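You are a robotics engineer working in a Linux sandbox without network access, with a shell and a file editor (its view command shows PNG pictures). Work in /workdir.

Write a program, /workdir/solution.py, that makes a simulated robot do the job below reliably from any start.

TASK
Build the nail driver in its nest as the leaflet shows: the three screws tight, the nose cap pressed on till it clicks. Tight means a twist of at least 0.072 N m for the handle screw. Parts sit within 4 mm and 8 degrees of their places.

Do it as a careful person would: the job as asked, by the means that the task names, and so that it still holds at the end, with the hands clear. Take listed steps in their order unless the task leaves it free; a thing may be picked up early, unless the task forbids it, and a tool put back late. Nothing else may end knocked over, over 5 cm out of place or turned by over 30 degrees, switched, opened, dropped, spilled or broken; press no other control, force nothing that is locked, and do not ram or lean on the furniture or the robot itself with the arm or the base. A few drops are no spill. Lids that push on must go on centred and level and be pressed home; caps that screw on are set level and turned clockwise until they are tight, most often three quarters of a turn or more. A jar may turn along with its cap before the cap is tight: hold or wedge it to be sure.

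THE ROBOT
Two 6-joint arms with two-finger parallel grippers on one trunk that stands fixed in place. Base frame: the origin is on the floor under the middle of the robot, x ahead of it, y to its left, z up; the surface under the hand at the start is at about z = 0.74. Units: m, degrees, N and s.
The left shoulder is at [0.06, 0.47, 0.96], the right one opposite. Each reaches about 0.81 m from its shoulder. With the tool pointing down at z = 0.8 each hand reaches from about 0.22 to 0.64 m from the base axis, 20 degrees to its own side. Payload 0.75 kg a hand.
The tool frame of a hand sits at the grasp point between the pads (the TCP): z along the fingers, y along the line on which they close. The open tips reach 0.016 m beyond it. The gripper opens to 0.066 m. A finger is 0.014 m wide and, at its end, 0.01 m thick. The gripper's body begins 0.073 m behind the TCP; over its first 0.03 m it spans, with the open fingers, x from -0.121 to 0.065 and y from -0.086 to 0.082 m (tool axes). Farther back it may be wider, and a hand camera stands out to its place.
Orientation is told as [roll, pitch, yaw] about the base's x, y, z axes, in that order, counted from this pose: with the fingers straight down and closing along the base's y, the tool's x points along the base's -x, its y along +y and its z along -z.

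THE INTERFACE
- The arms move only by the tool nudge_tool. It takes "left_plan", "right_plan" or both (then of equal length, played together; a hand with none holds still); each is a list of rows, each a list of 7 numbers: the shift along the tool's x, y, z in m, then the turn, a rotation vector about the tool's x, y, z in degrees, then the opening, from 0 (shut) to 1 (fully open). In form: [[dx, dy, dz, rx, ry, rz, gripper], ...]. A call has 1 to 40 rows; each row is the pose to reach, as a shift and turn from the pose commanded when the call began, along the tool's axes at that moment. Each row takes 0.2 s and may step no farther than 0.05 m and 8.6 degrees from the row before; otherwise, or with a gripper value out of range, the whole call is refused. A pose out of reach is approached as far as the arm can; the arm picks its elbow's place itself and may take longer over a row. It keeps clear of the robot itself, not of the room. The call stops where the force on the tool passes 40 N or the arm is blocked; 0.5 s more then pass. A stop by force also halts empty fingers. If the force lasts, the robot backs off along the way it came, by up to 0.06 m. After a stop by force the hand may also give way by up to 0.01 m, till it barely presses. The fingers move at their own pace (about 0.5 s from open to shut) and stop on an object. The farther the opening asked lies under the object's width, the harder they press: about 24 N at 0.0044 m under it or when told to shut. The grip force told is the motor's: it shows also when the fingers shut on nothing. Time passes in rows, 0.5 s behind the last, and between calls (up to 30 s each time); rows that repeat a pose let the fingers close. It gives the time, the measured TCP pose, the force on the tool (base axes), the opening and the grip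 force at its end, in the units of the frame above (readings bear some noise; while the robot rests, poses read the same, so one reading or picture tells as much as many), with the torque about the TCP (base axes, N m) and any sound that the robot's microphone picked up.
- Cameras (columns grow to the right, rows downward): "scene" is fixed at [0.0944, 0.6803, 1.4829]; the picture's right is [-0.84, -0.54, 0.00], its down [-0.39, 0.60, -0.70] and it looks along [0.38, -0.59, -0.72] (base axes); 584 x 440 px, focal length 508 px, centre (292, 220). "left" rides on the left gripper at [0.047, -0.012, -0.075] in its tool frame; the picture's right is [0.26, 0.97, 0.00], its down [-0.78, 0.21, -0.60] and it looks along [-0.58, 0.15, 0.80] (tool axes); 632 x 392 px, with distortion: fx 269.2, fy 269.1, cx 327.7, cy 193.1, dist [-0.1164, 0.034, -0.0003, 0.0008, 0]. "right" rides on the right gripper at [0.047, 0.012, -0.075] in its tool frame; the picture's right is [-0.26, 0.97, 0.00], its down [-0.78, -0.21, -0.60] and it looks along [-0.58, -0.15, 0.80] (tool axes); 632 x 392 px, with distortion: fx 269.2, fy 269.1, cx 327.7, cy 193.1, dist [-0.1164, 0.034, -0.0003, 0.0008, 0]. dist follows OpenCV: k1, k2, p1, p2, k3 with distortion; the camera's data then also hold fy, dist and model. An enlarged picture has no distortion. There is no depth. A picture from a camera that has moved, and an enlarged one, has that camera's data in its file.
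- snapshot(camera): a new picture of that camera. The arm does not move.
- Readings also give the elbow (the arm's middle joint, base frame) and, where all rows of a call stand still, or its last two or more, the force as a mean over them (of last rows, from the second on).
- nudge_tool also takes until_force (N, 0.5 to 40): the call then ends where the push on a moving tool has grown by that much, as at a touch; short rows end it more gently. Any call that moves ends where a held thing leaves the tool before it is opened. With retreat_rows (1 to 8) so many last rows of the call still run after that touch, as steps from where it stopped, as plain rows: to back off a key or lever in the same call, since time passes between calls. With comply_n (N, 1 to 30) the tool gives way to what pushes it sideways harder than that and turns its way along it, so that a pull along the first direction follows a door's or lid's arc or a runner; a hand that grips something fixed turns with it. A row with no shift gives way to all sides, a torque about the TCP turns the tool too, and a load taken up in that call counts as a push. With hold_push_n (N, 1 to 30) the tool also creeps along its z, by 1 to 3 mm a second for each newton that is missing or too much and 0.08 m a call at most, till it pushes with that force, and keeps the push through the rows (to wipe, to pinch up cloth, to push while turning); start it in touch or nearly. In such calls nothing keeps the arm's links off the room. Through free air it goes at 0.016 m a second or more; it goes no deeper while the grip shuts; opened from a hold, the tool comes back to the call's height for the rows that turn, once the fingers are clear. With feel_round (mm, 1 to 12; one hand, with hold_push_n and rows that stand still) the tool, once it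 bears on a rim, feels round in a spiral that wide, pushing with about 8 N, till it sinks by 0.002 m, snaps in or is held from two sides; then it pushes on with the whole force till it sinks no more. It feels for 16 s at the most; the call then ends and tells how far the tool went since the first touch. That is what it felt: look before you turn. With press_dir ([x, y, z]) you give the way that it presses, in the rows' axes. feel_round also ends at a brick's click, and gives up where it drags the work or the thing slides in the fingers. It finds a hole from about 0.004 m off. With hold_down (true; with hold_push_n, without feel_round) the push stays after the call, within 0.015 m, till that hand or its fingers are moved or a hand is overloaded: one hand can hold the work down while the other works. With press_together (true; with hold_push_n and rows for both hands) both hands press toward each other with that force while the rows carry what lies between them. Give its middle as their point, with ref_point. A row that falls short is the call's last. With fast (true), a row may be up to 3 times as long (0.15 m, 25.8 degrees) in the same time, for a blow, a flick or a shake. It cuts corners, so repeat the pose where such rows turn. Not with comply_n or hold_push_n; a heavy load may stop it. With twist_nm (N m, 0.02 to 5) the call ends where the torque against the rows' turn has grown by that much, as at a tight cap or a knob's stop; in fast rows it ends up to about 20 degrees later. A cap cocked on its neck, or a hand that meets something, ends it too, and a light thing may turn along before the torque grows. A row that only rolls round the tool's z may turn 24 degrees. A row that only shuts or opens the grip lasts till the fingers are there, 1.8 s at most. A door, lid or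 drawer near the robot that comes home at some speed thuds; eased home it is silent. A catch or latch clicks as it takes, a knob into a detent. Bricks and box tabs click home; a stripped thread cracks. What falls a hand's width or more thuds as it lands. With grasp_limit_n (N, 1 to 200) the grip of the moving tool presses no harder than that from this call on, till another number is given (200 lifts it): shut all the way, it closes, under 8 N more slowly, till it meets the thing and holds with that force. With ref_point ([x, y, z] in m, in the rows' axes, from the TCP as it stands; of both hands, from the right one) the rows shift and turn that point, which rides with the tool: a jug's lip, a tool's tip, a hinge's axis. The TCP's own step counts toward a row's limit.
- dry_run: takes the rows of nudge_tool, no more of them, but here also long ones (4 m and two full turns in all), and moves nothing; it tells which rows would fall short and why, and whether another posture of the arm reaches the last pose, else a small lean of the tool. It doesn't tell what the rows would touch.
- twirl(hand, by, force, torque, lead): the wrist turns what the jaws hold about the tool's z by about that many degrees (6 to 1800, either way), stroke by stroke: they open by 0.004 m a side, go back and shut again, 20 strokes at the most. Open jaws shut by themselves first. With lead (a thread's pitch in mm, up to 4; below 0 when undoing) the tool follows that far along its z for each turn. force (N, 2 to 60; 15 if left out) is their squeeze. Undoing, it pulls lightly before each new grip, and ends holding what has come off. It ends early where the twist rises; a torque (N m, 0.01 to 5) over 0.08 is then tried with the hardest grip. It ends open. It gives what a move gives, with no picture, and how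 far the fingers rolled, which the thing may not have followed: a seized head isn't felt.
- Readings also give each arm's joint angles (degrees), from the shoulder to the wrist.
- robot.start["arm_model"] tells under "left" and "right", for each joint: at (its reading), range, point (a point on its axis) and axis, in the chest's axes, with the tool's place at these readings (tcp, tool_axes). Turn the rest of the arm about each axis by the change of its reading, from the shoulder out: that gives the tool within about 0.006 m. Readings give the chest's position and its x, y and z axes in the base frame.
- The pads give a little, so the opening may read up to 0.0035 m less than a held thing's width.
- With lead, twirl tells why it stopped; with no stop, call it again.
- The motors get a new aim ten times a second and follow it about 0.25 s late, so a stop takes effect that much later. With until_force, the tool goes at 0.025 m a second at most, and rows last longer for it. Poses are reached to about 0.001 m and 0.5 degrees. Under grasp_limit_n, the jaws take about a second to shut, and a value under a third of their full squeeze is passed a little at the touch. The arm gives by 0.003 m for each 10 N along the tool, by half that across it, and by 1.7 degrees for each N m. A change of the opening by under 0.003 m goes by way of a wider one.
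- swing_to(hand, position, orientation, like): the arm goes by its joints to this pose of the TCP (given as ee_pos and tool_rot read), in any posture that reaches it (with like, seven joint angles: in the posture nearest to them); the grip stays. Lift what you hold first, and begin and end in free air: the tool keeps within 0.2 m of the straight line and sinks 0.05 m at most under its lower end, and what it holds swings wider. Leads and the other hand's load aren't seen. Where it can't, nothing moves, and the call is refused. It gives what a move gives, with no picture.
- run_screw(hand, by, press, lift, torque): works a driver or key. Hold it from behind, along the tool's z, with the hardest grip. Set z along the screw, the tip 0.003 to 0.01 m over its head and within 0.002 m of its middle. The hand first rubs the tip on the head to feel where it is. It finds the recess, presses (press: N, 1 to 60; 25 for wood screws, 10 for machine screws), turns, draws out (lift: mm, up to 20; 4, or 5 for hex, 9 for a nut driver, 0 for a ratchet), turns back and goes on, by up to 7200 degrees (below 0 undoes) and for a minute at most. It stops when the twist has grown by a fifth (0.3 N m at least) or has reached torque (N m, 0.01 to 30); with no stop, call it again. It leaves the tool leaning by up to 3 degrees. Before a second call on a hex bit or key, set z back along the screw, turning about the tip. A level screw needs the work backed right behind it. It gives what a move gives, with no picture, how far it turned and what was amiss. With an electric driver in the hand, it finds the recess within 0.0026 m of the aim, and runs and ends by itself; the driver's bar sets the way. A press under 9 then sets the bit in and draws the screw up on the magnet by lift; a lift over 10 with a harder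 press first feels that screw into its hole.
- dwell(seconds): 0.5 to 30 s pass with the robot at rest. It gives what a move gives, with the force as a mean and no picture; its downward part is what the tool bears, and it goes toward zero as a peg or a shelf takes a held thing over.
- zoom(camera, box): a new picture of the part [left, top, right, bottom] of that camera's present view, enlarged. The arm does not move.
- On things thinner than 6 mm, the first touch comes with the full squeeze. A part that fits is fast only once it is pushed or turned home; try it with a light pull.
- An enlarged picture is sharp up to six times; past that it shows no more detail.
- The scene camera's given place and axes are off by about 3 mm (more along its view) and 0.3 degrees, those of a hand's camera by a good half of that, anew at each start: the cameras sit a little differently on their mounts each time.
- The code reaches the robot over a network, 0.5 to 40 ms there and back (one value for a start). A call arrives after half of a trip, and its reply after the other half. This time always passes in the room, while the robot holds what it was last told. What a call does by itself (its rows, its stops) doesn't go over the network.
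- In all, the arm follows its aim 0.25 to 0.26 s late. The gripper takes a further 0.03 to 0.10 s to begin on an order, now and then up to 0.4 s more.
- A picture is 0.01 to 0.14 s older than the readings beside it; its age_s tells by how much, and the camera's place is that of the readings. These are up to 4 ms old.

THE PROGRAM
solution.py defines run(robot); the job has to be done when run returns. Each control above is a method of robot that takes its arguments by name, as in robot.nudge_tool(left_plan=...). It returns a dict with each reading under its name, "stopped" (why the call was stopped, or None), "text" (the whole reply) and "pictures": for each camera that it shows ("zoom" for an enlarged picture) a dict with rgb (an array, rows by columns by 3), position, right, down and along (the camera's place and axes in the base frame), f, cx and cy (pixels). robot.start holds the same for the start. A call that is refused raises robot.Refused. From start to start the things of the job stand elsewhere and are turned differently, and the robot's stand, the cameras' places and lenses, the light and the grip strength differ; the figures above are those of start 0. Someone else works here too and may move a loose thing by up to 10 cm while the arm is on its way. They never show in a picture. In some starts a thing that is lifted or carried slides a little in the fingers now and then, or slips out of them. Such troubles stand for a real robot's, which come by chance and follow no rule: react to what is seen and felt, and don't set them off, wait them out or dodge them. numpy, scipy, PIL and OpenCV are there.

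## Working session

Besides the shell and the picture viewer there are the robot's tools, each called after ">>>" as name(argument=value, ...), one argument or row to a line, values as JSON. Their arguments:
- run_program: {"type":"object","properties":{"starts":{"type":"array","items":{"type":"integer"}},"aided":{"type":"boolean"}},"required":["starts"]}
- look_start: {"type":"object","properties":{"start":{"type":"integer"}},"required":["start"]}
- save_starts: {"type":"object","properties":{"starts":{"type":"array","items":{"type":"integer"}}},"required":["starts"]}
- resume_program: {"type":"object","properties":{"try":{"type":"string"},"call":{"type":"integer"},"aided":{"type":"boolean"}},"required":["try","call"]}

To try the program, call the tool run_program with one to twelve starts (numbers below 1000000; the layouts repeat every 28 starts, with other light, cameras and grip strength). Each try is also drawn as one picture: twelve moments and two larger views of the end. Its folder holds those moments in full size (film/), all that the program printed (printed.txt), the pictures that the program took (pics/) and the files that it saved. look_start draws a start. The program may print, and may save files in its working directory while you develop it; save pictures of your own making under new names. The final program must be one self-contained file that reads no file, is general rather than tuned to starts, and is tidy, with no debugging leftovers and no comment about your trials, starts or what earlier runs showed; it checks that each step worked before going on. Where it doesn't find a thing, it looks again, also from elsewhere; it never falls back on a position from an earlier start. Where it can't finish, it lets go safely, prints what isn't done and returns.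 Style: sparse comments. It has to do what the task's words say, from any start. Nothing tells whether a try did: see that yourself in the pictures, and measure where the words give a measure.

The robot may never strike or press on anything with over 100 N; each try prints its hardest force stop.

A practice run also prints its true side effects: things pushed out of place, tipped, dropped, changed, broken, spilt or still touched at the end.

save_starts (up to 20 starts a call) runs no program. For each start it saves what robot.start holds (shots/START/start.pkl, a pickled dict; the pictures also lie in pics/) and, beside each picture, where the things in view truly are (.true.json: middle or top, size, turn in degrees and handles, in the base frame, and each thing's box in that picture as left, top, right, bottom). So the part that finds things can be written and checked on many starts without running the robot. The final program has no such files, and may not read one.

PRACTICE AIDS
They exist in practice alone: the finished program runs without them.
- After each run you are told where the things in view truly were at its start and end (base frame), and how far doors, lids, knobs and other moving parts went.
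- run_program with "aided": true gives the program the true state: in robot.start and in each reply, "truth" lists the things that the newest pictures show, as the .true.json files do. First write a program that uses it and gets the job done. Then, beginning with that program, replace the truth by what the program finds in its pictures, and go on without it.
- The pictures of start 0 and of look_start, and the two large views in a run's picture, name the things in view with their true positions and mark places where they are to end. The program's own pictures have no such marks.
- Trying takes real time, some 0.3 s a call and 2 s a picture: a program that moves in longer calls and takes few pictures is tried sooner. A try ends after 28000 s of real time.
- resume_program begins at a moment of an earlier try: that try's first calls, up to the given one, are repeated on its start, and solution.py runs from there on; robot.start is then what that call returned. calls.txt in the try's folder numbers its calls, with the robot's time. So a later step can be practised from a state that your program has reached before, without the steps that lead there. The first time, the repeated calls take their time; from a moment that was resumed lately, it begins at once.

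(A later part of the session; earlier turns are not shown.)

```bash
cd /workdir; cat src/d_arm.py src/e_parts.py
```

```text
# ---------------------------------------------------------------- arms

UPPER, FORE, HAND, SPAN = np.array([0.06, 0, 0.3]), 0.3, 0.2, 66.0
STRETCH = 0.598
LOWEST = np.array([-170, -100, 5, -170, 12, -170]) * DEG
HIGHEST = np.array([170, 69, 172, 170, 122, 170]) * DEG
GIVE = np.array([0.2, 0.4, 0.22, 1.4, 0.6, 3.3])
NOTICED = np.array([0.05, 0.06, 0.1, 0.15, 0.12, 0.25]) * DEG
DOWN = np.diag([-1.0, 1, -1])


TIP = np.array([2.9, 0, 17.15])


def fingers(width):
    solids = []
    for s in (-1, 1):
        def cut(z, xs, ys):
            return [(x, s * (width / 2 + y), z) for x in xs for y in ys]
        solids += [Solid(cut(TIP[2], (-2.06, 7.93), (0.1, 1.94)) + cut(-20, (-15, 15.5), (3.6, 17.9)), DARK),
                   Solid(cut(-19, (-15, 15.5), (3, 17.9)) + cut(-38, (-22, 22), (4, 24))
                         + cut(-47, (-26, 29), (5, 24)) + cut(-73, (-26, 29), (5, 24)))]
    return Shape(solids)


PALM = Shape([block((-22, 22), (-86, 86), (-103, -72)), block((20, 66), (-24, 24), (-94, -69)),
              Solid([(x, y, z) for x, z in ((-106, -94), (-121, -118), (-80, -142), (-30, -135), (-30, -85))
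                     for y in (-26, 26)]),
              block((-34, 34), (-34, 34), (-235, -100))])
FINGER_POINTS = np.vstack([s.cloud(step * MM) for s, step in zip(fingers(0).solids, (2, 6, 2, 6))])
PALM_POINTS = PALM.cloud(12)
HAND_POINTS = np.vstack([PALM.cloud(22), fingers(SPAN).cloud(15)])
FOREARM_POINTS = Shape([block((-30, 30), (-30, 30), (-200, 30))]).cloud(15)


class Lost(Failed):
    """A part is not where it was thought to be, or has left the fingers."""


class Arm:
    """One arm. Its joints sag and stick, so each command leads the wanted angles by a learned amount."""

    def __init__(self, robot, name):
        self.robot, self.name = robot, name
        self.side = s = 1 if name == 'right' else -1
        self.shoulder = np.array([0.06, -s * 0.47, 0.96])
        axes = np.array([[-s * .2562, .9666, 0], [-.7756, -s * .2058, -.5966], [-.5767, -s * .1527, .8025]])
        self.mount = frame(rot(rotvec(axes.T)), (0.0471, s * 0.0126, -0.075))
        self.offsets = np.zeros(6)
        self.learned = np.zeros((3, 6))
        self.opening, self.load = SPAN, 0.0
        self.held = self.hold = self.held_width = None
        self.aim = None
        self.read(robot.start)

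    def read(self, reply):
        self.angles = np.delete(reply[self.name + '_joint angles'], 2) * DEG
        self.width = reply[self.name + '_grip_width'] / MM
        return reply

    @property
    def joints(self):
        return self.angles + self.offsets

    @property
    def pose(self):
        return self.forward(self.joints)

    def links(self, q):
        waist = rot(Z * self.side * q[0])
        fore = waist @ rot(Y * (q[1] + q[2]))
        return waist @ rot(Y * q[1]), fore, fore @ rot(Z * self.side * q[3]) @ rot(Y * q[4]) @ rot(Z * self.side * q[5])

    def forward(self, q):
        upper, fore, tool = self.links(q)
        return frame(tool, self.shoulder + upper @ UPPER + FORE * fore[:, 2] + HAND * tool[:, 2])

    def forearm(self, T):
        return frame(self.links(self.inverse(T))[1], T[:3, 3] - HAND * T[:3, 2])

    def body(self, T):
        """Points on the hand, the forearm and what is held."""
        return np.vstack([apply(T, HAND_POINTS), apply(self.forearm(T), FOREARM_POINTS)]
                         + ([apply(T @ self.hold, self.held.points)] if self.held else []))

    def stretch(self, T):
        return norm(T[..., :3, 3] - HAND * T[..., :3, 2] - self.shoulder, axis=-1)

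    def inverse(self, T):
        """The joint angles for a pose, or for the nearest one within reach."""
        wrist = T[:3, 3] - HAND * T[:3, 2] - self.shoulder
        upper, bend = norm(UPPER), np.arctan2(UPPER[0], UPPER[2])
        elbow = np.arccos((min(norm(wrist), STRETCH + 0.003) ** 2 - upper ** 2 - FORE ** 2) / (2 * upper * FORE))
        lift = np.arccos(unit(wrist)[2]) - np.arctan2(FORE * np.sin(elbow), upper + FORE * np.cos(elbow)) - bend
        waist = np.arctan2(wrist[1], wrist[0])
        M = (rot(Z * waist) @ rot(Y * (lift + elbow + bend))).T @ T[:3, :3]
        return np.array([self.side * waist, lift, elbow + bend, self.side * np.arctan2(M[1, 2], M[0, 2]),
                         np.arccos(np.clip(M[2, 2], -1, 1)), self.side * np.arctan2(M[2, 1], -M[2, 0])])

    def reaches(self, T, margin=0):
        if not 0.16 < self.stretch(T) < STRETCH:
            return False
        q = self.inverse(T) - self.offsets
        return bool((np.minimum(q - LOWEST, HIGHEST - q) > margin * DEG * np.array([1, 0.2, 1, 1, 1, 1])).all())

    def strain(self, T):
        """How awkward tool poses are; infinite out of reach."""
        stretch, lean = self.stretch(T), np.arccos(np.clip(-T[..., 2, 2], -1, 1)) / DEG
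        cost = (lean / 30) ** 2 + (np.maximum(stretch - 0.55, 0) / 0.04) ** 2
        return np.where((stretch < STRETCH - 0.005) & (lean < 75), cost, np.inf)

    def lead(self, q, way, force=np.zeros(3)):
        """How far the command must lie beyond the joints to move them this way (0: to stay) against a force."""
        upper, fore, tool = self.links(q)
        axes = np.array([self.side * Z, upper[:, 1], upper[:, 1], self.side * fore[:, 2],
                         fore @ rot(Z * self.side * q[3]) @ Y, self.side * tool[:, 2]])
        levers = HAND * tool[:, 2] + np.outer([1, 1, 1, 0, 0, 0], FORE * fore[:, 2])
        levers[:2] += upper @ UPPER
        torque = np.sum(axes * np.cross(levers, force + self.load * Z), axis=1)
        out = np.sin(q[1] + 0.2) - 0.7
        sag = np.r_[0, -1.42 - 1.1 * out, -0.25, 0.5 * axes[3:] @ np.cross(tool[:, 2], Z)]
        friction = np.array([0.16, 1.2 + 0.6 * out, 0.5, 0.17, 0.3, 0.3])
        return (sag + way * friction + GIVE * torque) * DEG + self.learned[np.int32(way), np.arange(6)]

    def settle(self):
        """Makes the commanded pose known, without moving."""
        self.aim = self.angles + self.lead(self.joints, np.zeros(6))
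        T = self.forward(self.aim)
        self.read(self.robot.swing_to(
            hand=self.name, position=T[:3, 3].tolist(),
            orientation=Rotation.from_matrix(T[:3, :3] @ DOWN).as_euler('xyz', degrees=True).tolist()))

    def play(self, aims, **options):
        """Sends commanded joint angles, as rows short enough for the robot."""
        steps, last = [], self.aim
        for q in aims:
            d = untwist(inv(self.forward(last)) @ self.forward(q))
            n = int(max(norm(d[:3]) / 0.045, norm(d[3:]) / (7.8 * DEG))) + 1
            steps += [last + (q - last) * (k + 1) / n for k in range(n)]
            last = q
        for first in range(0, len(steps), 40):
            back = inv(self.forward(self.aim))
            rows = [untwist(back @ self.forward(q)) for q in steps[first:first + 40]]
            plan = [[*d[:3], *d[3:] / DEG, self.opening / SPAN] for d in rows]
            reply = self.read(self.robot.nudge_tool(**{self.name + '_plan': plan}, **options))
            self.aim = steps[first:first + 40][-1]
            if reply['stopped'] or 'out of reach' in reply['text'] or 'would meet' in reply['text']:
                log('STOP', reply['stopped'], reply['text'][-400:])
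                self.settle()
                break
        if self.held and self.width < self.held_width - 3:
            part, self.held, self.load = self.held, None, 0.0
            raise Lost(part)
        return reply

    def follow(self, path, force=None, seconds=0.4, free=True):
        """Moves along a list of joint angles, ends with a push if asked, and rests with the joints unstrained."""
        aims, way, anchor = [], np.zeros(6), self.joints
        for q in path:
            moved = abs(q - anchor) > NOTICED
            way = np.where(moved, np.sign(q - anchor), way)
            if not aims:
                aims.append(anchor + self.lead(anchor, way))
            anchor = np.where(moved, q, anchor)
            aims.append(q + self.lead(q, way))
        if force is not None:
            aims += [q + self.lead(q, way, force * t) for t in (0.25, 0.5, 0.75, 1)]
        aims += aims[-1:] * round(seconds / 0.2) + [q + self.lead(q, np.zeros(6))]
        reply = self.play(np.array(aims) - self.offsets)
        if free and force is None and not reply['stopped']:
            miss = np.clip(q - self.joints, -0.5 * DEG, 0.5 * DEG) * abs(way)
            self.learned[np.int32(way), np.arange(6)] += 0.25 * miss
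            self.learned[0] = self.learned[1:].mean(axis=0)
        return reply

    def straight(self, goal, step=0.012, start=None):
        start = self.pose if start is None else start
        move, spin = goal[:3, 3] - start[:3, 3], rotvec(goal[:3, :3] @ start[:3, :3].T)
        n = int(max(norm(move) / step, norm(spin) / (5 * DEG))) + 1
        return [self.inverse(frame(rot(spin * t) @ start[:3, :3], start[:3, 3] + move * t))
                for t in np.arange(1, n + 1) / n]

    def sweep(self, goal, start=None):
        """A path by the joints, with the hand's height changing evenly."""
        start = self.pose if start is None else start
        a, b = self.inverse(start), self.inverse(goal)
        n = int(max(norm(goal[:3, 3] - start[:3, 3]) / 0.03, abs(b - a).max() / (6 * DEG))) + 1
        path = []
        for t in np.arange(1, n + 1) / n:
            T = self.forward(a + (b - a) * t)
            T[2, 3] = max(T[2, 3], start[2, 3] + (goal[2, 3] - start[2, 3]) * t)
            path.append(self.inverse(T))
        return path

    def miss(self, goal):
        """How far, in mm, the fingertips or the held part's leading point are from where this pose puts them."""
        point = apply(self.hold, self.held.lead) if self.held else TIP * MM
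        return (apply(goal, point) - apply(self.pose, point)) / MM

    def go(self, goal, within=None, step=0.012, free=True):
        """Goes straight to a pose; with `within` (mm), corrects until it is that near."""
        self.follow(self.straight(goal, step), free=free)
        for _ in range(4 if within else 0):
            if norm(self.miss(goal) * (1, 1, 0.6)) < within:
                break
            self.follow(self.straight(goal))

    def rub(self, goal, axis, radius=5):
        """Circles round a pose, across an axis, so that what is held can slip into its place."""
        ring = circle(np.zeros(3), radius * MM, axis, 8)
        sizes = np.interp(range(34), (0, 22, 33), (0.2, 1, 0))
        self.follow([self.inverse(frame(p=size * ring[k % 8]) @ goal) for k, size in enumerate(sizes)], free=False)

    def push(self, way, force, seconds):
        """Presses on what the hand touches, and eases off again."""
        return self.follow([self.inverse(frame(p=5 * MM * way) @ self.pose)], force * way, seconds)

    def grip(self, opening, **options):
        self.opening = float(np.clip(opening, 0, SPAN))
        return self.play([self.aim] * 3, **options)

    def take(self, part, hold):
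        self.held, self.hold, self.held_width, self.load = part, hold, self.width, part.weight

    def let_go(self, gap):
        self.held, self.load = None, 0.0
        self.grip(self.held_width + 2 + gap)

    def picture(self, box):
        return self.robot.zoom(camera=self.name, box=[int(v) for v in box])['pictures']['zoom']

# ---------------------------------------------------------------- the things
# The nest's frame: x from the handle's rear to its nose, z up from the plate, the grip toward -y.

HALF = 17
HOLES = [(9.3, -6), (132.1, -28), (25.3, -93.8)]
PEGS = [(9.3, 10), (117, -28)]
PINS = [(-5.4, 0), (30, 25.4), (120, 25.4), (155.4, 14.5), (155.4, -14.5), (85, -25.4), (3.6, -86), (46.4, -86)]
BOLTS = [(85, -105.5), (186.4, -105.5), (186.4, -51.5)]
POCKETS = [(41.1, 61.8), (66, 74.7), (79, 105.7), (109.8, 132.1), (136.3, 143)]
NEST = Shape([block((-17, 202.7), (-121.9, 36.1), (-1.2, -0.9), GREY), block((186.5, 199), (-15.5, 15.5), (0, 13))]
             + [lathe([(0, 4.8), (7, 4.8), (11.3, 2.9)], DARK, Z, (x, y, 0)) for x, y in PINS]
             + [lathe([(0, 7), (4, 7)], None, Z, (x, y, 0)) for x, y in BOLTS], surfaces=1)
BOARD = Shape([block((-120, 120), (-56, 56), (0, 8), ANY)]
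              + [block((x - 5, x + 5), (14, 41), (8, 18)) for x in (-100, -24)]
              + [block((x - a, x + a), (y - b, y + b), (8, 10.4)) for x, y, a, b in (
                  (-83, -32, 22, 10), (-4, -32, 18, 10), (51, -32, 7, 11), (96, -32, 6, 8), (87, 27.5, 17, 11))], surfaces=1)
SOCKETS = [(-48, 0), (-8, 0), (32, 0)]
STAND = Shape([block((-74.7, 74.7), (-24, 24), (0, 21), ANY)], [Rim(circle((*at, 21.5), 3), look=DARK) for at in SOCKETS])
RACK = Shape([block((-38, 38), (-34.5, 126.5), (-6, 60), ANY),
              lathe([(86, 12), (169, 15), (175, 14), (183, 10)], GOLD, Z, (0, 90, 0))])
LEAFLET = Shape([Solid([(x, y, z) for x, z in ((-1, 0), (154, 280), (200, 0)) for y in (-210, 210)])],
                [Rim([(45, 210, 85), (0, 210, 5), (0, -210, 5), (45, -210, 85)], (-.87, 0, .5), GREY, False)])


def shell(height, bevels):
    return [slab(xs, ys, (0, height), radii, bevels, RED) for xs, ys, radii in (
        ((0, 149.7), (-19.9, 19.9), (5.5, 4.5, 4.5, 5.5)), ((9, 41), (-104.7, 0), (7.3, 7.3, 0, 0)),
        ((109.7, 140.7), (-36.8, 0), (6.2, 6.2, 0, 0)))]


def pegged_half():
    sides = [[(18.2, 0), (18.2, 11.2), (32.9, 11.2), (32.9, 9.2), (41.1, 9.2)]]
    sides += [[(a, 9.2), (a, 16.8), (b, 16.8), (b, 9.2)] for a, b in POCKETS]
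    lines = [np.array(line)[::-s] * (1, s) for line in sides for s in (1, -1)]
    slot = np.array([(41, 10.4), (37.9, 10.4), (37.9, 16.8), (29.1, 16.8), (29.1, 4.8), (12, 4.8)])
    lines.append(np.vstack([slot, slot[::-1] * (1, -1)]) + (0, -39.9))
    lines.append([(12.2, -83.6), (37.9, -83.6), (37.9, -59.9), (12.2, -59.9), (12.2, -83.6)])
    rims = [Rim(level(line, HALF), look=DARK, closed=False) for line in lines]
    rims += [Rim(circle((*at, HALF), 2.7), look=DARK) for at in HOLES]
    pegs = [lathe([(HALF, 2.4), (HALF + 5, 2)], None, Z, (*at, 0)) for at in PEGS]
    return Shape(shell(HALF, (3, 0)) + pegs, rims, [block(xs, (-16.8, 16.8), (0, 7)) for xs in POCKETS])


CLOSED = Shape(shell(2 * HALF, (3, 3)), [Rim(circle((*at, 2 * HALF), 3.1), look=DARK) for at in HOLES])
HEAD = Shape([lathe([(0, 4.4), (2.6, 4.4), (4, 3.5)], METAL, Z)], [Rim(circle((0, 0, 4), 2.9))])
RESTING, RECESS = 4.8, 2.0


def rod(look, *steps):
    """A turned part from (start, end, radius) steps."""
    return Shape([lathe([(a, r - 0.7), (a + 0.7, r), (b - 0.7, r), (b, r - 0.7)], look) for a, b, r in steps])


def spring(length, radius, pitch):
    return Shape([lathe([(-length / 2, radius), (length / 2, radius)], STEEL)], grain=pitch)


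# A grasp's skew is how the part turns as the fingers shut on it.
STRAIGHT = np.eye(4)
Grasp = namedtuple('Grasp', 'pose width cost skew', defaults=[STRAIGHT])


def pinches(at, across, width, depth, cost=0.0, leans=range(-45, 46, 5)):
    """Grasps round a point, with the fingers' lowest corner `depth` mm below it."""
    grasps = []
    for y, lean in itertools.product((across, -across), leans):
        R = rot(y * lean * DEG) @ np.c_[np.cross(Z, y), y, -Z]
        slope = -R[2, 0]
        along = np.clip(7 * slope, -3.5, 3.5)
        p = at - R @ (TIP + along * X) - Z * (depth - slope * (5 * np.sign(slope) - along))
        grasps.append(Grasp(frame(R, p * MM), width, cost))
    return grasps


class Thing:
    """Something on the table; its pose is None while unknown."""

    def __init__(self, name, shape):
        self.name, self.shape, self.pose = name, shape, None
        self.relief = None, []

    @property
    def middle(self):
        return apply(self.pose, self.shape.middle)


class Part(Thing):
    """A loose part. It belongs at `home`, gets there by `route` (mm along the nest and up) and may fall `drop` mm.

    It looks alike when turned about `axis`, if it has one.
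    """

    def __init__(self, name, shape, home, grasps, route, drop=1.0, axis=None, weight=0.0, cradle=None):
        super().__init__(name, shape)
        self.home, self.grasps, self.route, self.drop = shift(*home), grasps, route, drop
        self.axis, self.weight, self.cradle, self.spares = axis, weight, cradle, list(grasps)
        self.spins = self.plays = np.array([np.eye(4)] if axis is None else [turn(axis, a) for a in range(0, 360, 5)])
        self.points, self.lead = shape.cloud(6), shape.middle
        self.fitted, self.cradled = False, cradle is not None
        self.look = next((s.look for s in shape.solids if s.look), DARK)
        self.rests, self.slack = [(np.eye(4), range(0, 360, 12))], 3.0


def make_parts():
    def half(name, shape, z):
        grasps = pinches((58, 0, HALF), Y, 40, 10) + pinches((70, 0, HALF), Y, 40, 10, 0.1)
        grasps += pinches((98, 0, HALF), Y, 40, 10, 0.6) + pinches((25, -66, HALF), X, 32, 10, 1.5)
        grasps += pinches((125, -8.5, HALF), Y, 57, 10, 3) + pinches((25, -98, HALF), X, 32, 10, 3)
        part = Part(name, shape, (0, 0, z), grasps, [(0, 16), (0, 0)], weight=0.7)
        part.slack = 1.3
        for a in (-24, -12, 12, 24):
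            skew = shift(64) @ turn(Z, a) @ shift(-64)
            part.spares += [g._replace(skew=skew) for g in pinches((64, 0, HALF), Y, 40, 10, 1 + abs(a) / 24)]
        return part

    def round_part(name, shape, home, width, holds, route, drop, cradle, weight=0.0):
        grasps = sum((pinches((x, 0, 0), Y, width, depth, cost) for x, depth, cost in holds), [])
        return Part(name, shape, (*home, HALF), grasps, route, drop, X, weight, shift(*cradle))

    drilled = Shape(shell(HALF, (0, 3)), [Rim(circle((*at, HALF), 3.1), look=DARK) for at in HOLES])
    buffer = Shape([lathe([(-7, 9.8), (-5.8, 11), (5.8, 11), (7, 9.8)], METAL)])
    tee = [(11.1, 9.6), (-5.7, 9.6), (-5.7, 15.5), (-11.8, 15.5)]
    button = Shape([slab((-12, -5.5), (-15.7, 15.7), (-7, 7), [0.8] * 4, (0.5, 0.5), BLACK),
                    slab((-8, 11.3), (-9.8, 9.8), (-7, 7), [0.8] * 4, (0.5, 0.5), BLACK)],
                   [Rim([(x, s * y, s * 7) for x, y in tee + [(x, -y) for x, y in tee[::-1]]], s * Z, BLACK) for s in (1, -1)])
    screw = Shape([lathe([(-24.9, 1.7), (-24.1, 2.3), (0, 2.3)], METAL, Z), *HEAD.solids], HEAD.rims)
    cross = np.vstack([apply(turn(Z, a), [(5.1, -1.2, 220), (5.1, 1.2, 220), (1.2, 1.2, 220)]) for a in (0, 90, 180, 270)])
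    pads = [Rim([(s * 20.5, s * y, z) for y, z in ((-13, 120.5), (13, 120.5), (13, 186), (-13, 186))], s * X, PAD)
            for s in (1, -1)]
    driver = Shape([slab((-20.5, 20.5), (-20.5, 20.5), (110, 220), [5.3] * 4, (4, 5.4), GREEN),
                    block((-3.6, 3.6), (-30.5, -10), (97.3, 104.3), RED), lathe([(86, 12), (110, 15)], None, Z),
                    lathe([(0, 1), (9, 3.1), (86, 3.1)], None, Z)], [Rim(cross, look=LIGHT), *pads])
    screw_grasps = pinches((0, 0, 1), Y, 9, 4, 0, range(-45, 1, 5))
    screw_grasps += [Grasp(turn(Y, -90) @ g.pose, 9, 1.0) for g in pinches((1, 0, 0), Y, 9, 3, 0, (30, 35, 40)) if g.pose[0, 2] < 0]
    parts = [
        half('pegged half', pegged_half(), 0),
        round_part('tube', rod(METAL, (-67.5, 24, 8.5), (-55.7, -50.1, 12.9), (0, 67.5, 6.8)), (192.5, 0), 17,
               [(-18, 5, 0), (-12, 5, 0.1), (0, 5, 0.5), (14, 5, 1)], [(0, 14), (0, 0)], 2, (-37.5, 27.5, 22), 1.3),
        round_part('buffer', buffer, (25.5, 0), 22, [(0, 2, 0)], [(2, 13), (2, 7), (-1, 7), (-0.5, 2)], 6.5, (51, -32, 19)),
        round_part('ram', rod(GOLD, (-26.5, 17.4, 8.75), (0, 26.5, 3.8)), (97, 0), 17.5,
               [(-4, 4.5, 0), (-4, 2.5, 0.3), (-9, 3, 0.6), (1, 3, 0.6)], [(-5, 12), (-5, 0), (2, 0)], 6, (-78, -32, 17), 0.9),
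        round_part('ram spring', spring(35, 8.6, 5.2), (51.7, 0), 18,
               [(0, 4.5, 0), (0, 2.5, 0.3), (-4, 3, 0.5), (4, 3, 0.5)], [(0, 21), (0, 13), (0, 0)], 6, (-4, -32, 17)),
        round_part('button spring', spring(15.5, 4.4, 2.7), (20.8, -39.9), 9, [(0, 1, 0)], [(2, 10), (2, 3.5)], 5, (96, -32, 12.5)),
        Part('button', button, (42.8, -39.9, HALF),
             pinches((5, 0, 7), Y, 20, 6) + pinches((3, 0, 7), Y, 20, 5, 0.2) + pinches((-9, 0, 7), Y, 32, 5, 0.6),
             [(4, 15), (4, 9), (0, 9), (0, 0)], 2),
        half('drilled half', drilled, HALF),
        *[Part('screw', screw, (*at, 2 * HALF), screw_grasps, [(0, 28), (0, 21.5), (0, 11)], 12, Z) for at in HOLES],
        round_part('cap', rod(METAL, (-17, 17, 11)), (258, 0), 22, [(4, 4, 0), (0, 4, 0.3)], [(27, 0), (12, 0)], 0, (87, 27.5, 19)),
        Part('driver', driver, (0, 0, 0), pinches((0, 0, 142), Y, 41, 4, 0, (60, 65, 70)), [], weight=2.5),
    ]
    parts[-2].lead = -17 * MM * X
    parts[6].spares += pinches((-0.3, 0, 7), X, 23.3, 8, 0.3)
    parts[-1].plays, parts[-1].lead = parts[-3].spins, np.zeros(3)
    for part in parts:
        if part.name == 'screw':
            part.lead, part.tight = -25 * MM * Z, False
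            part.rests = [(np.eye(4), [0]), (turn(Y, 85.5), range(0, 360, 20))]
    return parts
```

```bash
cd /workdir; cat src/f_bench.py src/i_plan.py
```

```text
# ---------------------------------------------------------------- the bench

MAP_CORNER, MAP_SIZE = np.array([0.0, -0.8]), np.array([1000, 1600])
WIDENINGS, CEILING = (1, 3, 21), 1.3
SIGHT = unit(np.array([-0.4, 0, 0.92]))
Shot = namedtuple('Shot', 'arm angles width picture')


def raised(T, mm, way=Z):
    return frame(p=way * mm * MM) @ T


def unsure(view, pose, move, tilt):
    """The covariance of a pose, as it seems from a camera whose own is known to so many mm and degrees."""
    return carried(inv(view.pose) @ pose, spread(move, tilt))


def loose(shape, pose, move, spin):
    """The covariance of the pose of a thing that may have slid by so many mm and turned by so many degrees."""
    return carried(frame(p=-apply(pose, shape.middle)) @ pose, spread([move, move, 0.2], [0.2, 0.2, spin]))


def turned(shape, pose, angles):
    middle = apply(pose, shape.middle)
    return [flat(*middle, a * DEG) @ frame(p=-middle) @ pose for a in angles]


def rested(shape, pose, seen):
    """The pose, slid and turned about the upright to where the shape was seen."""
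    a, b = apply(pose, shape.middle), apply(seen, shape.middle)
    return flat(b[0], b[1], a[2], heading(seen @ inv(pose))) @ frame(p=-a) @ pose


def relief(thing):
    """The thing's heights on a grid of 1 mm: the grid's window, and the heights in it at each widening."""
    if thing.relief[0] is not thing.pose:
        corners = (apply(thing.pose, thing.shape.corners)[:, :2] - MAP_CORNER) / MM
        low = np.clip(np.int32(corners.min(axis=0)) - 11, 0, MAP_SIZE - 1)
        high = np.clip(np.int32(corners.max(axis=0)) + 13, 1, MAP_SIZE)
        window = slice(low[0], high[0]), slice(low[1], high[1])
        xy = np.moveaxis(np.mgrid[window], 0, -1) * MM + MAP_CORNER
        heights = np.max([s.top(thing.pose, xy) for s in thing.shape.solids], axis=0)
        for hollow in thing.shape.hollows:
            floor = hollow.top(thing.pose, xy)
            heights = np.where(floor > 0, floor, heights)
        thing.relief = thing.pose, (window, [cv2.dilate(np.float32(heights), np.ones((n, n))) for n in WIDENINGS])
    return thing.relief[1]


class Terrain:
    """How high things stand over the table, as they are and widened for safety."""

    def __init__(self, things, floor):
        self.floor = floor
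        self.exact, self.near, self.wide = maps = np.full((3, *MAP_SIZE), TABLE, np.float32)
        maps[:, :160, 570:1030] = np.linspace(4, TABLE, 160)[:, None]
        for (rows, columns), heights in (relief(t) for t in things if t.pose is not None):
            maps[:, rows, columns] = np.maximum(maps[:, rows, columns], heights)

    @staticmethod
    def at(heights, P):
        cells = np.clip(np.int32((P[..., :2] - MAP_CORNER) / MM + 0.5), 0, MAP_SIZE - 1)
        return heights[cells[..., 0], cells[..., 1]]

    def sunk(self, heights, T, points):
        """How many mm the points must rise to be clear."""
        P = apply(T, points)
        return (self.at(heights, P) - P[:, 2]).max() / MM

    def finger_lift(self, T, width, heights=None):
        points = FINGER_POINTS + np.sign(FINGER_POINTS[:, 1:2]) * Y * width / 2 * MM
        return self.sunk(self.near if heights is None else heights, T, points)

    def body_lift(self, arm, T):
        return max(self.sunk(self.wide, T, PALM_POINTS) + 3, self.sunk(self.wide, arm.forearm(T), FOREARM_POINTS) + 10)

    def flight_lift(self, arm, T):
        """How far the hand, with what it holds, must rise to move about freely."""
        lifts = [self.body_lift(arm, T) + 8, self.finger_lift(T, arm.opening if arm.held is None else arm.width, self.wide) + 12,
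                 (self.floor - apply(T, TIP * MM)[2]) / MM + 8]
        if arm.held:
            lifts += [self.sunk(self.wide, T @ arm.hold, arm.held.points) + 12,
                      (self.floor - apply(T @ arm.hold, arm.held.points)[:, 2].min()) / MM + 4]
        return max(lifts)


class Bench:
    """Both arms and all that is known of the table."""

    def __init__(self, robot):
        self.robot = robot
        self.arms = self.left, self.right = Arm(robot, 'left'), Arm(robot, 'right')
        self.nest, self.board, self.stand = Thing('nest', NEST), Thing('board', BOARD), Thing('screw stand', STAND)
        self.rack, self.leaflet = Thing('screwdriver block', RACK), Thing('leaflet', LEAFLET)
        self.parts = make_parts()
        self.halves, self.screws = [self.parts[0], self.parts[7]], self.parts[8:11]
        self.cap, self.driver = self.parts[11:]
        self.things = [self.nest, self.board, self.stand, self.rack, self.leaflet, *self.parts]
        self.shots, self.sightings = [], []
        self.active, self.watcher, self.floor, self.edge = None, None, 1.01, 0.0
        self.random = np.random.default_rng(0)

    def part(self, name):
        return next(t for t in self.things if t.name == name)

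    def terrain(self, *without):
        return Terrain([t for t in self.things if t not in without], self.floor)

    def on_table(self, xy):
        """Whether places lie on this station's part of the table."""
        if self.nest.pose is None:
            return xy[..., 0] > self.edge
        return (xy[..., 0] > self.edge + 0.006) & (abs(xy[..., 1] - self.nest.middle[1] + 0.035) < 0.47)

    def other(self, arm):
        return self.left if arm is self.right else self.right

    def hop(self, arm, start, goal, terrain):
        """A path up, over and down between two poses, no higher than it must be; empty if there is none."""
        ups = np.maximum([terrain.flight_lift(arm, T) for T in (start, goal)], 0)
        for _ in range(8):
            a, b = raised(start, ups[0]), raised(goal, ups[1])
            if max(a[2, 3], b[2, 3]) > CEILING:
                break
            path = arm.sweep(b, a)
            poses = [arm.forward(q) for q in path]
            lifts = [terrain.flight_lift(arm, T) for T in poses]
            if max(lifts) < 2:
                rise = arm.straight(a, 0.025, start) + [arm.inverse(a)] if ups[0] > 2 else []
                return rise + path + (path[-1:] * 2 + arm.straight(goal, 0.02, b) if ups[1] > 2 else [])
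            worst = poses[np.argmax(lifts)][2, 3] + max(lifts) * MM
            ups = np.maximum(ups, (worst - np.array([start[2, 3], goal[2, 3]])) / MM + 2)
        return []

    def way(self, arm, goal):
        """A free path to a pose, if need be by way of another one high up."""
        terrain, start = self.terrain(), arm.pose
        path = self.hop(arm, start, goal, terrain)
        for _ in range(60):
            if path:
                return path
            place = np.array([0.38, -arm.side * 0.3, 1.1]) + self.random.normal(size=3) * (0.05, 0.1, 0.02)
            via = frame(rot(Z * self.random.uniform(-np.pi, np.pi)) @ DOWN, place)
            if arm.reaches(via, 5):
                legs = self.hop(arm, start, via, terrain), self.hop(arm, via, goal, terrain)
                path = all(legs) and legs[0] + legs[1]
        raise Failed('no free way for the %s arm' % arm.name)

    def travel(self, arm, goal):
        if self.active not in (None, arm):
            self.park(self.active)
        self.active = arm
        arm.follow(self.way(arm, goal))

    def park(self, arm):
        self.active = arm
        self.travel(arm, frame(DOWN, (0.3, -arm.side * 0.5, 1.1)))
        self.active = None

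    def outlooks(self, arm, point, distance, count, lean):
        """Hand poses, drawn at random, from which the camera looks at a point."""
        leans = Rotation.from_rotvec(self.random.normal(size=(count, 3)) * (lean, lean, 0))
        turns = Rotation.from_rotvec(np.outer(self.random.uniform(-np.pi, np.pi, count), Z))
        poses = np.tile(np.eye(4), (count, 1, 1))
        poses[:, :3, :3] = R = (leans * turns).as_matrix() @ DOWN
        poses[:, :3, 3] = point - R @ (SIGHT * distance + arm.mount[:3, 3])
        return poses, R @ SIGHT, arm.strain(poses) - np.sum(R * arm.pose[:3, :3], axis=(1, 2)) / 4

    def vantage(self, arm, point, distance, choice=400):
        """A free pose from which the hand's camera looks down at a point; less choice gives more variety."""
        terrain = self.terrain()
        for _ in range(12):
            poses, sights, cost = self.outlooks(arm, point, distance, choice, 0.35)
            for k in np.argsort(cost + 20 * sights[:, 2])[:np.isfinite(cost).sum()]:
                if arm.reaches(poses[k], 12) and terrain.flight_lift(arm, poses[k]) < 0:
                    return poses[k]
            distance *= 1.05
        return None

    def side_path(self, worker, points, tools):
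        """A path for the free hand to where it sees the points from the side, with the worker at these poses."""
        arm, terrain, point = self.other(worker), self.terrain(), points.mean(axis=0)
        taken = cKDTree(np.vstack([worker.body(T) for T in tools]))
        own = unit(point - (tools[0] @ worker.mount)[:3, 3])
        blockers = [(shape, inv(tools[0])) for shape in (PALM, fingers(worker.width))]
        blockers += [(t.shape, inv(t.pose)) for t in self.things if t.pose is not None]
        draws = [(d, *self.outlooks(arm, point, d, 500, 0.55)) for d in (0.18, 0.21, 0.25, 0.3)]
        poses = np.vstack([draw[1] for draw in draws])
        cost = np.concatenate([strain / 3 + 4 * (sights @ own) ** 2 + ((sights[:, 2] + 0.5) / 0.2) ** 2 + 20 * d
                               for d, _, sights, strain in draws])

        def apart(T):
            return taken.query(arm.body(T), distance_upper_bound=0.04)[0].min() > 0.035

        for T in poses[np.argsort(cost)[:min(np.isfinite(cost).sum(), 400)]]:
            eye = apply(T, arm.mount[:3, 3])
            if (arm.reaches(T, 10) and apart(T) and terrain.flight_lift(arm, T) < 0
                    and not any(shape.hides(apply(back, eye), apply(back, points), MM).any() for shape, back in blockers)):
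                path = self.way(arm, T)
                if all(apart(arm.forward(q)) for q in path):
                    return path
        return None

    @contextmanager
    def watching(self, worker, points, tools):
        """Has the free hand watch the points for a while."""
        arm, path = self.other(worker), self.side_path(worker, points, tools)
        home, arm.opening = arm.joints, SPAN
        if path:
            arm.follow(path)
            self.watcher = arm
        try:
            yield
        finally:
            if path:
                self.watcher = None
                arm.follow(path[::-1] + [home])

    def shot(self, arm, points=None, margin=20):
        """A picture from a hand, enlarged round the points (with a margin in mm) if any are given."""
        camera = arm.pose @ arm.mount
        box = np.array([130, 0, 530, 248])
        if points is not None:
            P = apply(inv(camera), points)
            depth = max(np.median(P[:, 2]), 0.06)
            uv = P[:, :2] / np.maximum(P[:, 2:], 0.02)
            r2 = np.minimum(np.sum(uv ** 2, axis=1, keepdims=True), 2)
            uv = np.clip(269 * uv * (1 - 0.116 * r2 + 0.034 * r2 ** 2) + (328, 193), 0, (632, 392))
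            share = ((np.ptp(uv, axis=0) + 2 * margin * MM * 269 / depth) / (632, 392)).max()
            half = np.array([316, 196]) * np.clip(max(share, 0.05 / depth), 0.17, 0.9)
            middle = np.clip((uv.min(axis=0) + uv.max(axis=0)) / 2, half, (632, 392) - half)
            box = np.r_[middle - half, middle + half]
        return Shot(arm, arm.angles, arm.width, arm.picture(box))

    def view(self, arm, points, margin):
        return self.recall(self.shot(arm, points, margin))

    def recall(self, shot):
        """The view that a shot gives, with all that is known by now."""
        arm = shot.arm
        hand = arm.forward(shot.angles + arm.offsets)
        blockers = [(fingers(shot.width), hand)] + [(t.shape, t.pose) for t in self.things if t.pose is not None]
        blockers += [(a.held.shape, a.pose @ a.hold) for a in self.arms if a.held]
        if arm is self.watcher:
            worker = self.other(arm)
            blockers += [(fingers(worker.width), worker.pose), (PALM, worker.pose)]
        return View(shot.picture, hand @ arm.mount, blockers)

    def find_fingers(self, arm, shots):
        """Corrects the camera's place on the hand by the open fingers, which alone stay sharp in the mean of the shots."""
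        shots = [shot for shot in shots if shot.arm is arm]
        mean = np.uint8(np.mean([shot.picture['rgb'] for shot in shots], axis=0))
        view, shape = View({**shots[0].picture, 'rgb': mean}, arm.mount), fingers(np.median([shot.width for shot in shots]))
        cov = carried(inv(arm.mount), spread([2, 2, 4], 0.17))
        fits = [view.fit(shape, np.eye(4), cov, 6, view.search(shape, [shift(z=z)], 30)[1]) for z in range(-9, 10, 3)]
        T, _, share = max(fits, key=lambda fit: fit[2])
        log('fingers', arm.name, np.array([f[2] for f in fits]), untwist(T)[:3] / MM)
        if share > 0.6:
            arm.mount = inv(T) @ arm.mount

    def sight_nest(self, shot):
        """Looks for the nest in a shot, and calibrates on it if it shows well."""
        view, pose = self.recall(shot), self.nest.pose
        known = sum(s[0] is shot.arm for s in self.sightings)
        cov = unsure(view, pose, 10, 3)
        seen = view.track(NEST, turned(NEST, pose, range(-12, 13, 6) if known < 3 else [0]), cov, 50 if known < 3 else 20)[0]
        seen, cov, share = view.fit(NEST, pose, cov, 4, seen)
        if share > 0.75:
            seen = inv(view.pose) @ seen
            weight = inv(np.linalg.cholesky(2 * cov + carried(seen, spread(0.6, 0.12))))
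            self.sightings.append((shot.arm, shot.angles, seen, weight))
            self.calibrate()

    def calibrate(self):
        """Fits the joints' offsets and the nest's place to all sightings."""
        def place(x):
            return flat(*x[12:14], TABLE + PLATE, x[14])

        def misses(x):
            out = [x[:12] / np.tile([1.5, 1, 1, 3, 2, 4], 2) / DEG]
            for arm, angles, seen, weight in self.sightings:
                offsets = x[:6] if arm is self.left else x[6:12]
                miss = weight @ untwist(inv(arm.forward(angles + offsets) @ arm.mount @ seen) @ place(x))
                out.append(miss / (1 + miss @ miss / 30) ** 0.25)
            return np.concatenate(out)

        start = np.r_[self.left.offsets, self.right.offsets, self.nest.pose[:2, 3], heading(self.nest.pose)]
        x = least_squares(misses, start, x_scale=0.01, ftol=1e-3).x
        self.left.offsets, self.right.offsets, self.nest.pose = x[:6], x[6:12], place(x)

# ---------------------------------------------------------------- choosing grasps

Stance = namedtuple('Stance', 'cost tool spin gap lift')
Move = namedtuple('Move', 'cost arm grasp pick places')


def way_out(T):
    """The steepest direction in which the fingers can leave what is between them."""
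    return unit(Z - T[2, 1] * T[:3, 1])


def stance(arm, pose, spins, grasp, terrain, gaps, drop=0.0):
    """The easiest way for an arm to have a part in this grasp at this pose, or up to `drop` mm over it."""
    tools = pose @ spins @ grasp.pose
    costs, best = arm.strain(tools), None
    for k in np.argsort(costs)[:np.isfinite(costs).sum()]:
        if best and best.cost < costs[k]:
            break
        T = tools[k]
        if not (arm.reaches(T, 4) and arm.reaches(raised(T, 45), 2)):
            continue
        for gap in gaps:
            lift = max(terrain.finger_lift(raised(T, h, way_out(T)), grasp.width + 2 * gap) for h in (0, 8, 20)) + 1
            cost = costs[k] + 0.3 * (gaps[0] - gap) + 0.25 * max(lift, 0)
            if lift <= drop and (not best or cost < best.cost) and terrain.body_lift(arm, raised(T, max(lift, 0))) < 0:
                best = Stance(cost, T, spins[k], gap, max(lift, 0))
    return best


def estimates(arm, grasps, pose, spins, picking):
    """For each grasp, the least strain of holding a part at this pose."""
    tools = np.array([g.skew @ g.pose if picking else g.pose for g in grasps])
    return arm.strain((pose @ spins)[:, None] @ tools).min(axis=0)


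def ranked(arms, part, grasps, pose, goals):
    """(least cost, arm, grasp) for all ways to take a part from a pose to goals, the easiest first."""
    options = []
    for arm in arms:
        least = estimates(arm, grasps, pose, part.spins, True)
        least += sum(estimates(arm, grasps, goal, part.plays, False) for goal in goals)
        options += [(cost + g.cost, arm, g) for cost, g in zip(least, grasps)]
    return sorted(options, key=lambda o: o[0])


def plan(arms, part, grasps, goals, terrain):
    """The easiest way to take a part from where it lies and hold it at each of the goals, or None."""
    best, limit = None, np.inf
    for least, arm, grasp in ranked(arms, part, grasps, part.pose, goals):
        if least >= limit:
            break
        gaps = (min(6, (SPAN - grasp.width) / 2), 3) if grasp.skew is STRAIGHT else (10,)
        stances = [stance(arm, part.pose, part.spins @ grasp.skew, grasp, terrain, gaps)]
        for goal in goals:
            stances.append(stances[-1] and stance(arm, goal, part.plays, grasp, terrain, (3,), part.drop))
        if stances[-1] and grasp.cost + sum(s.cost for s in stances) < limit:
            limit = grasp.cost + sum(s.cost for s in stances)
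            best = Move(limit, arm, grasp, stances[0], stances[1:])
    return best
```

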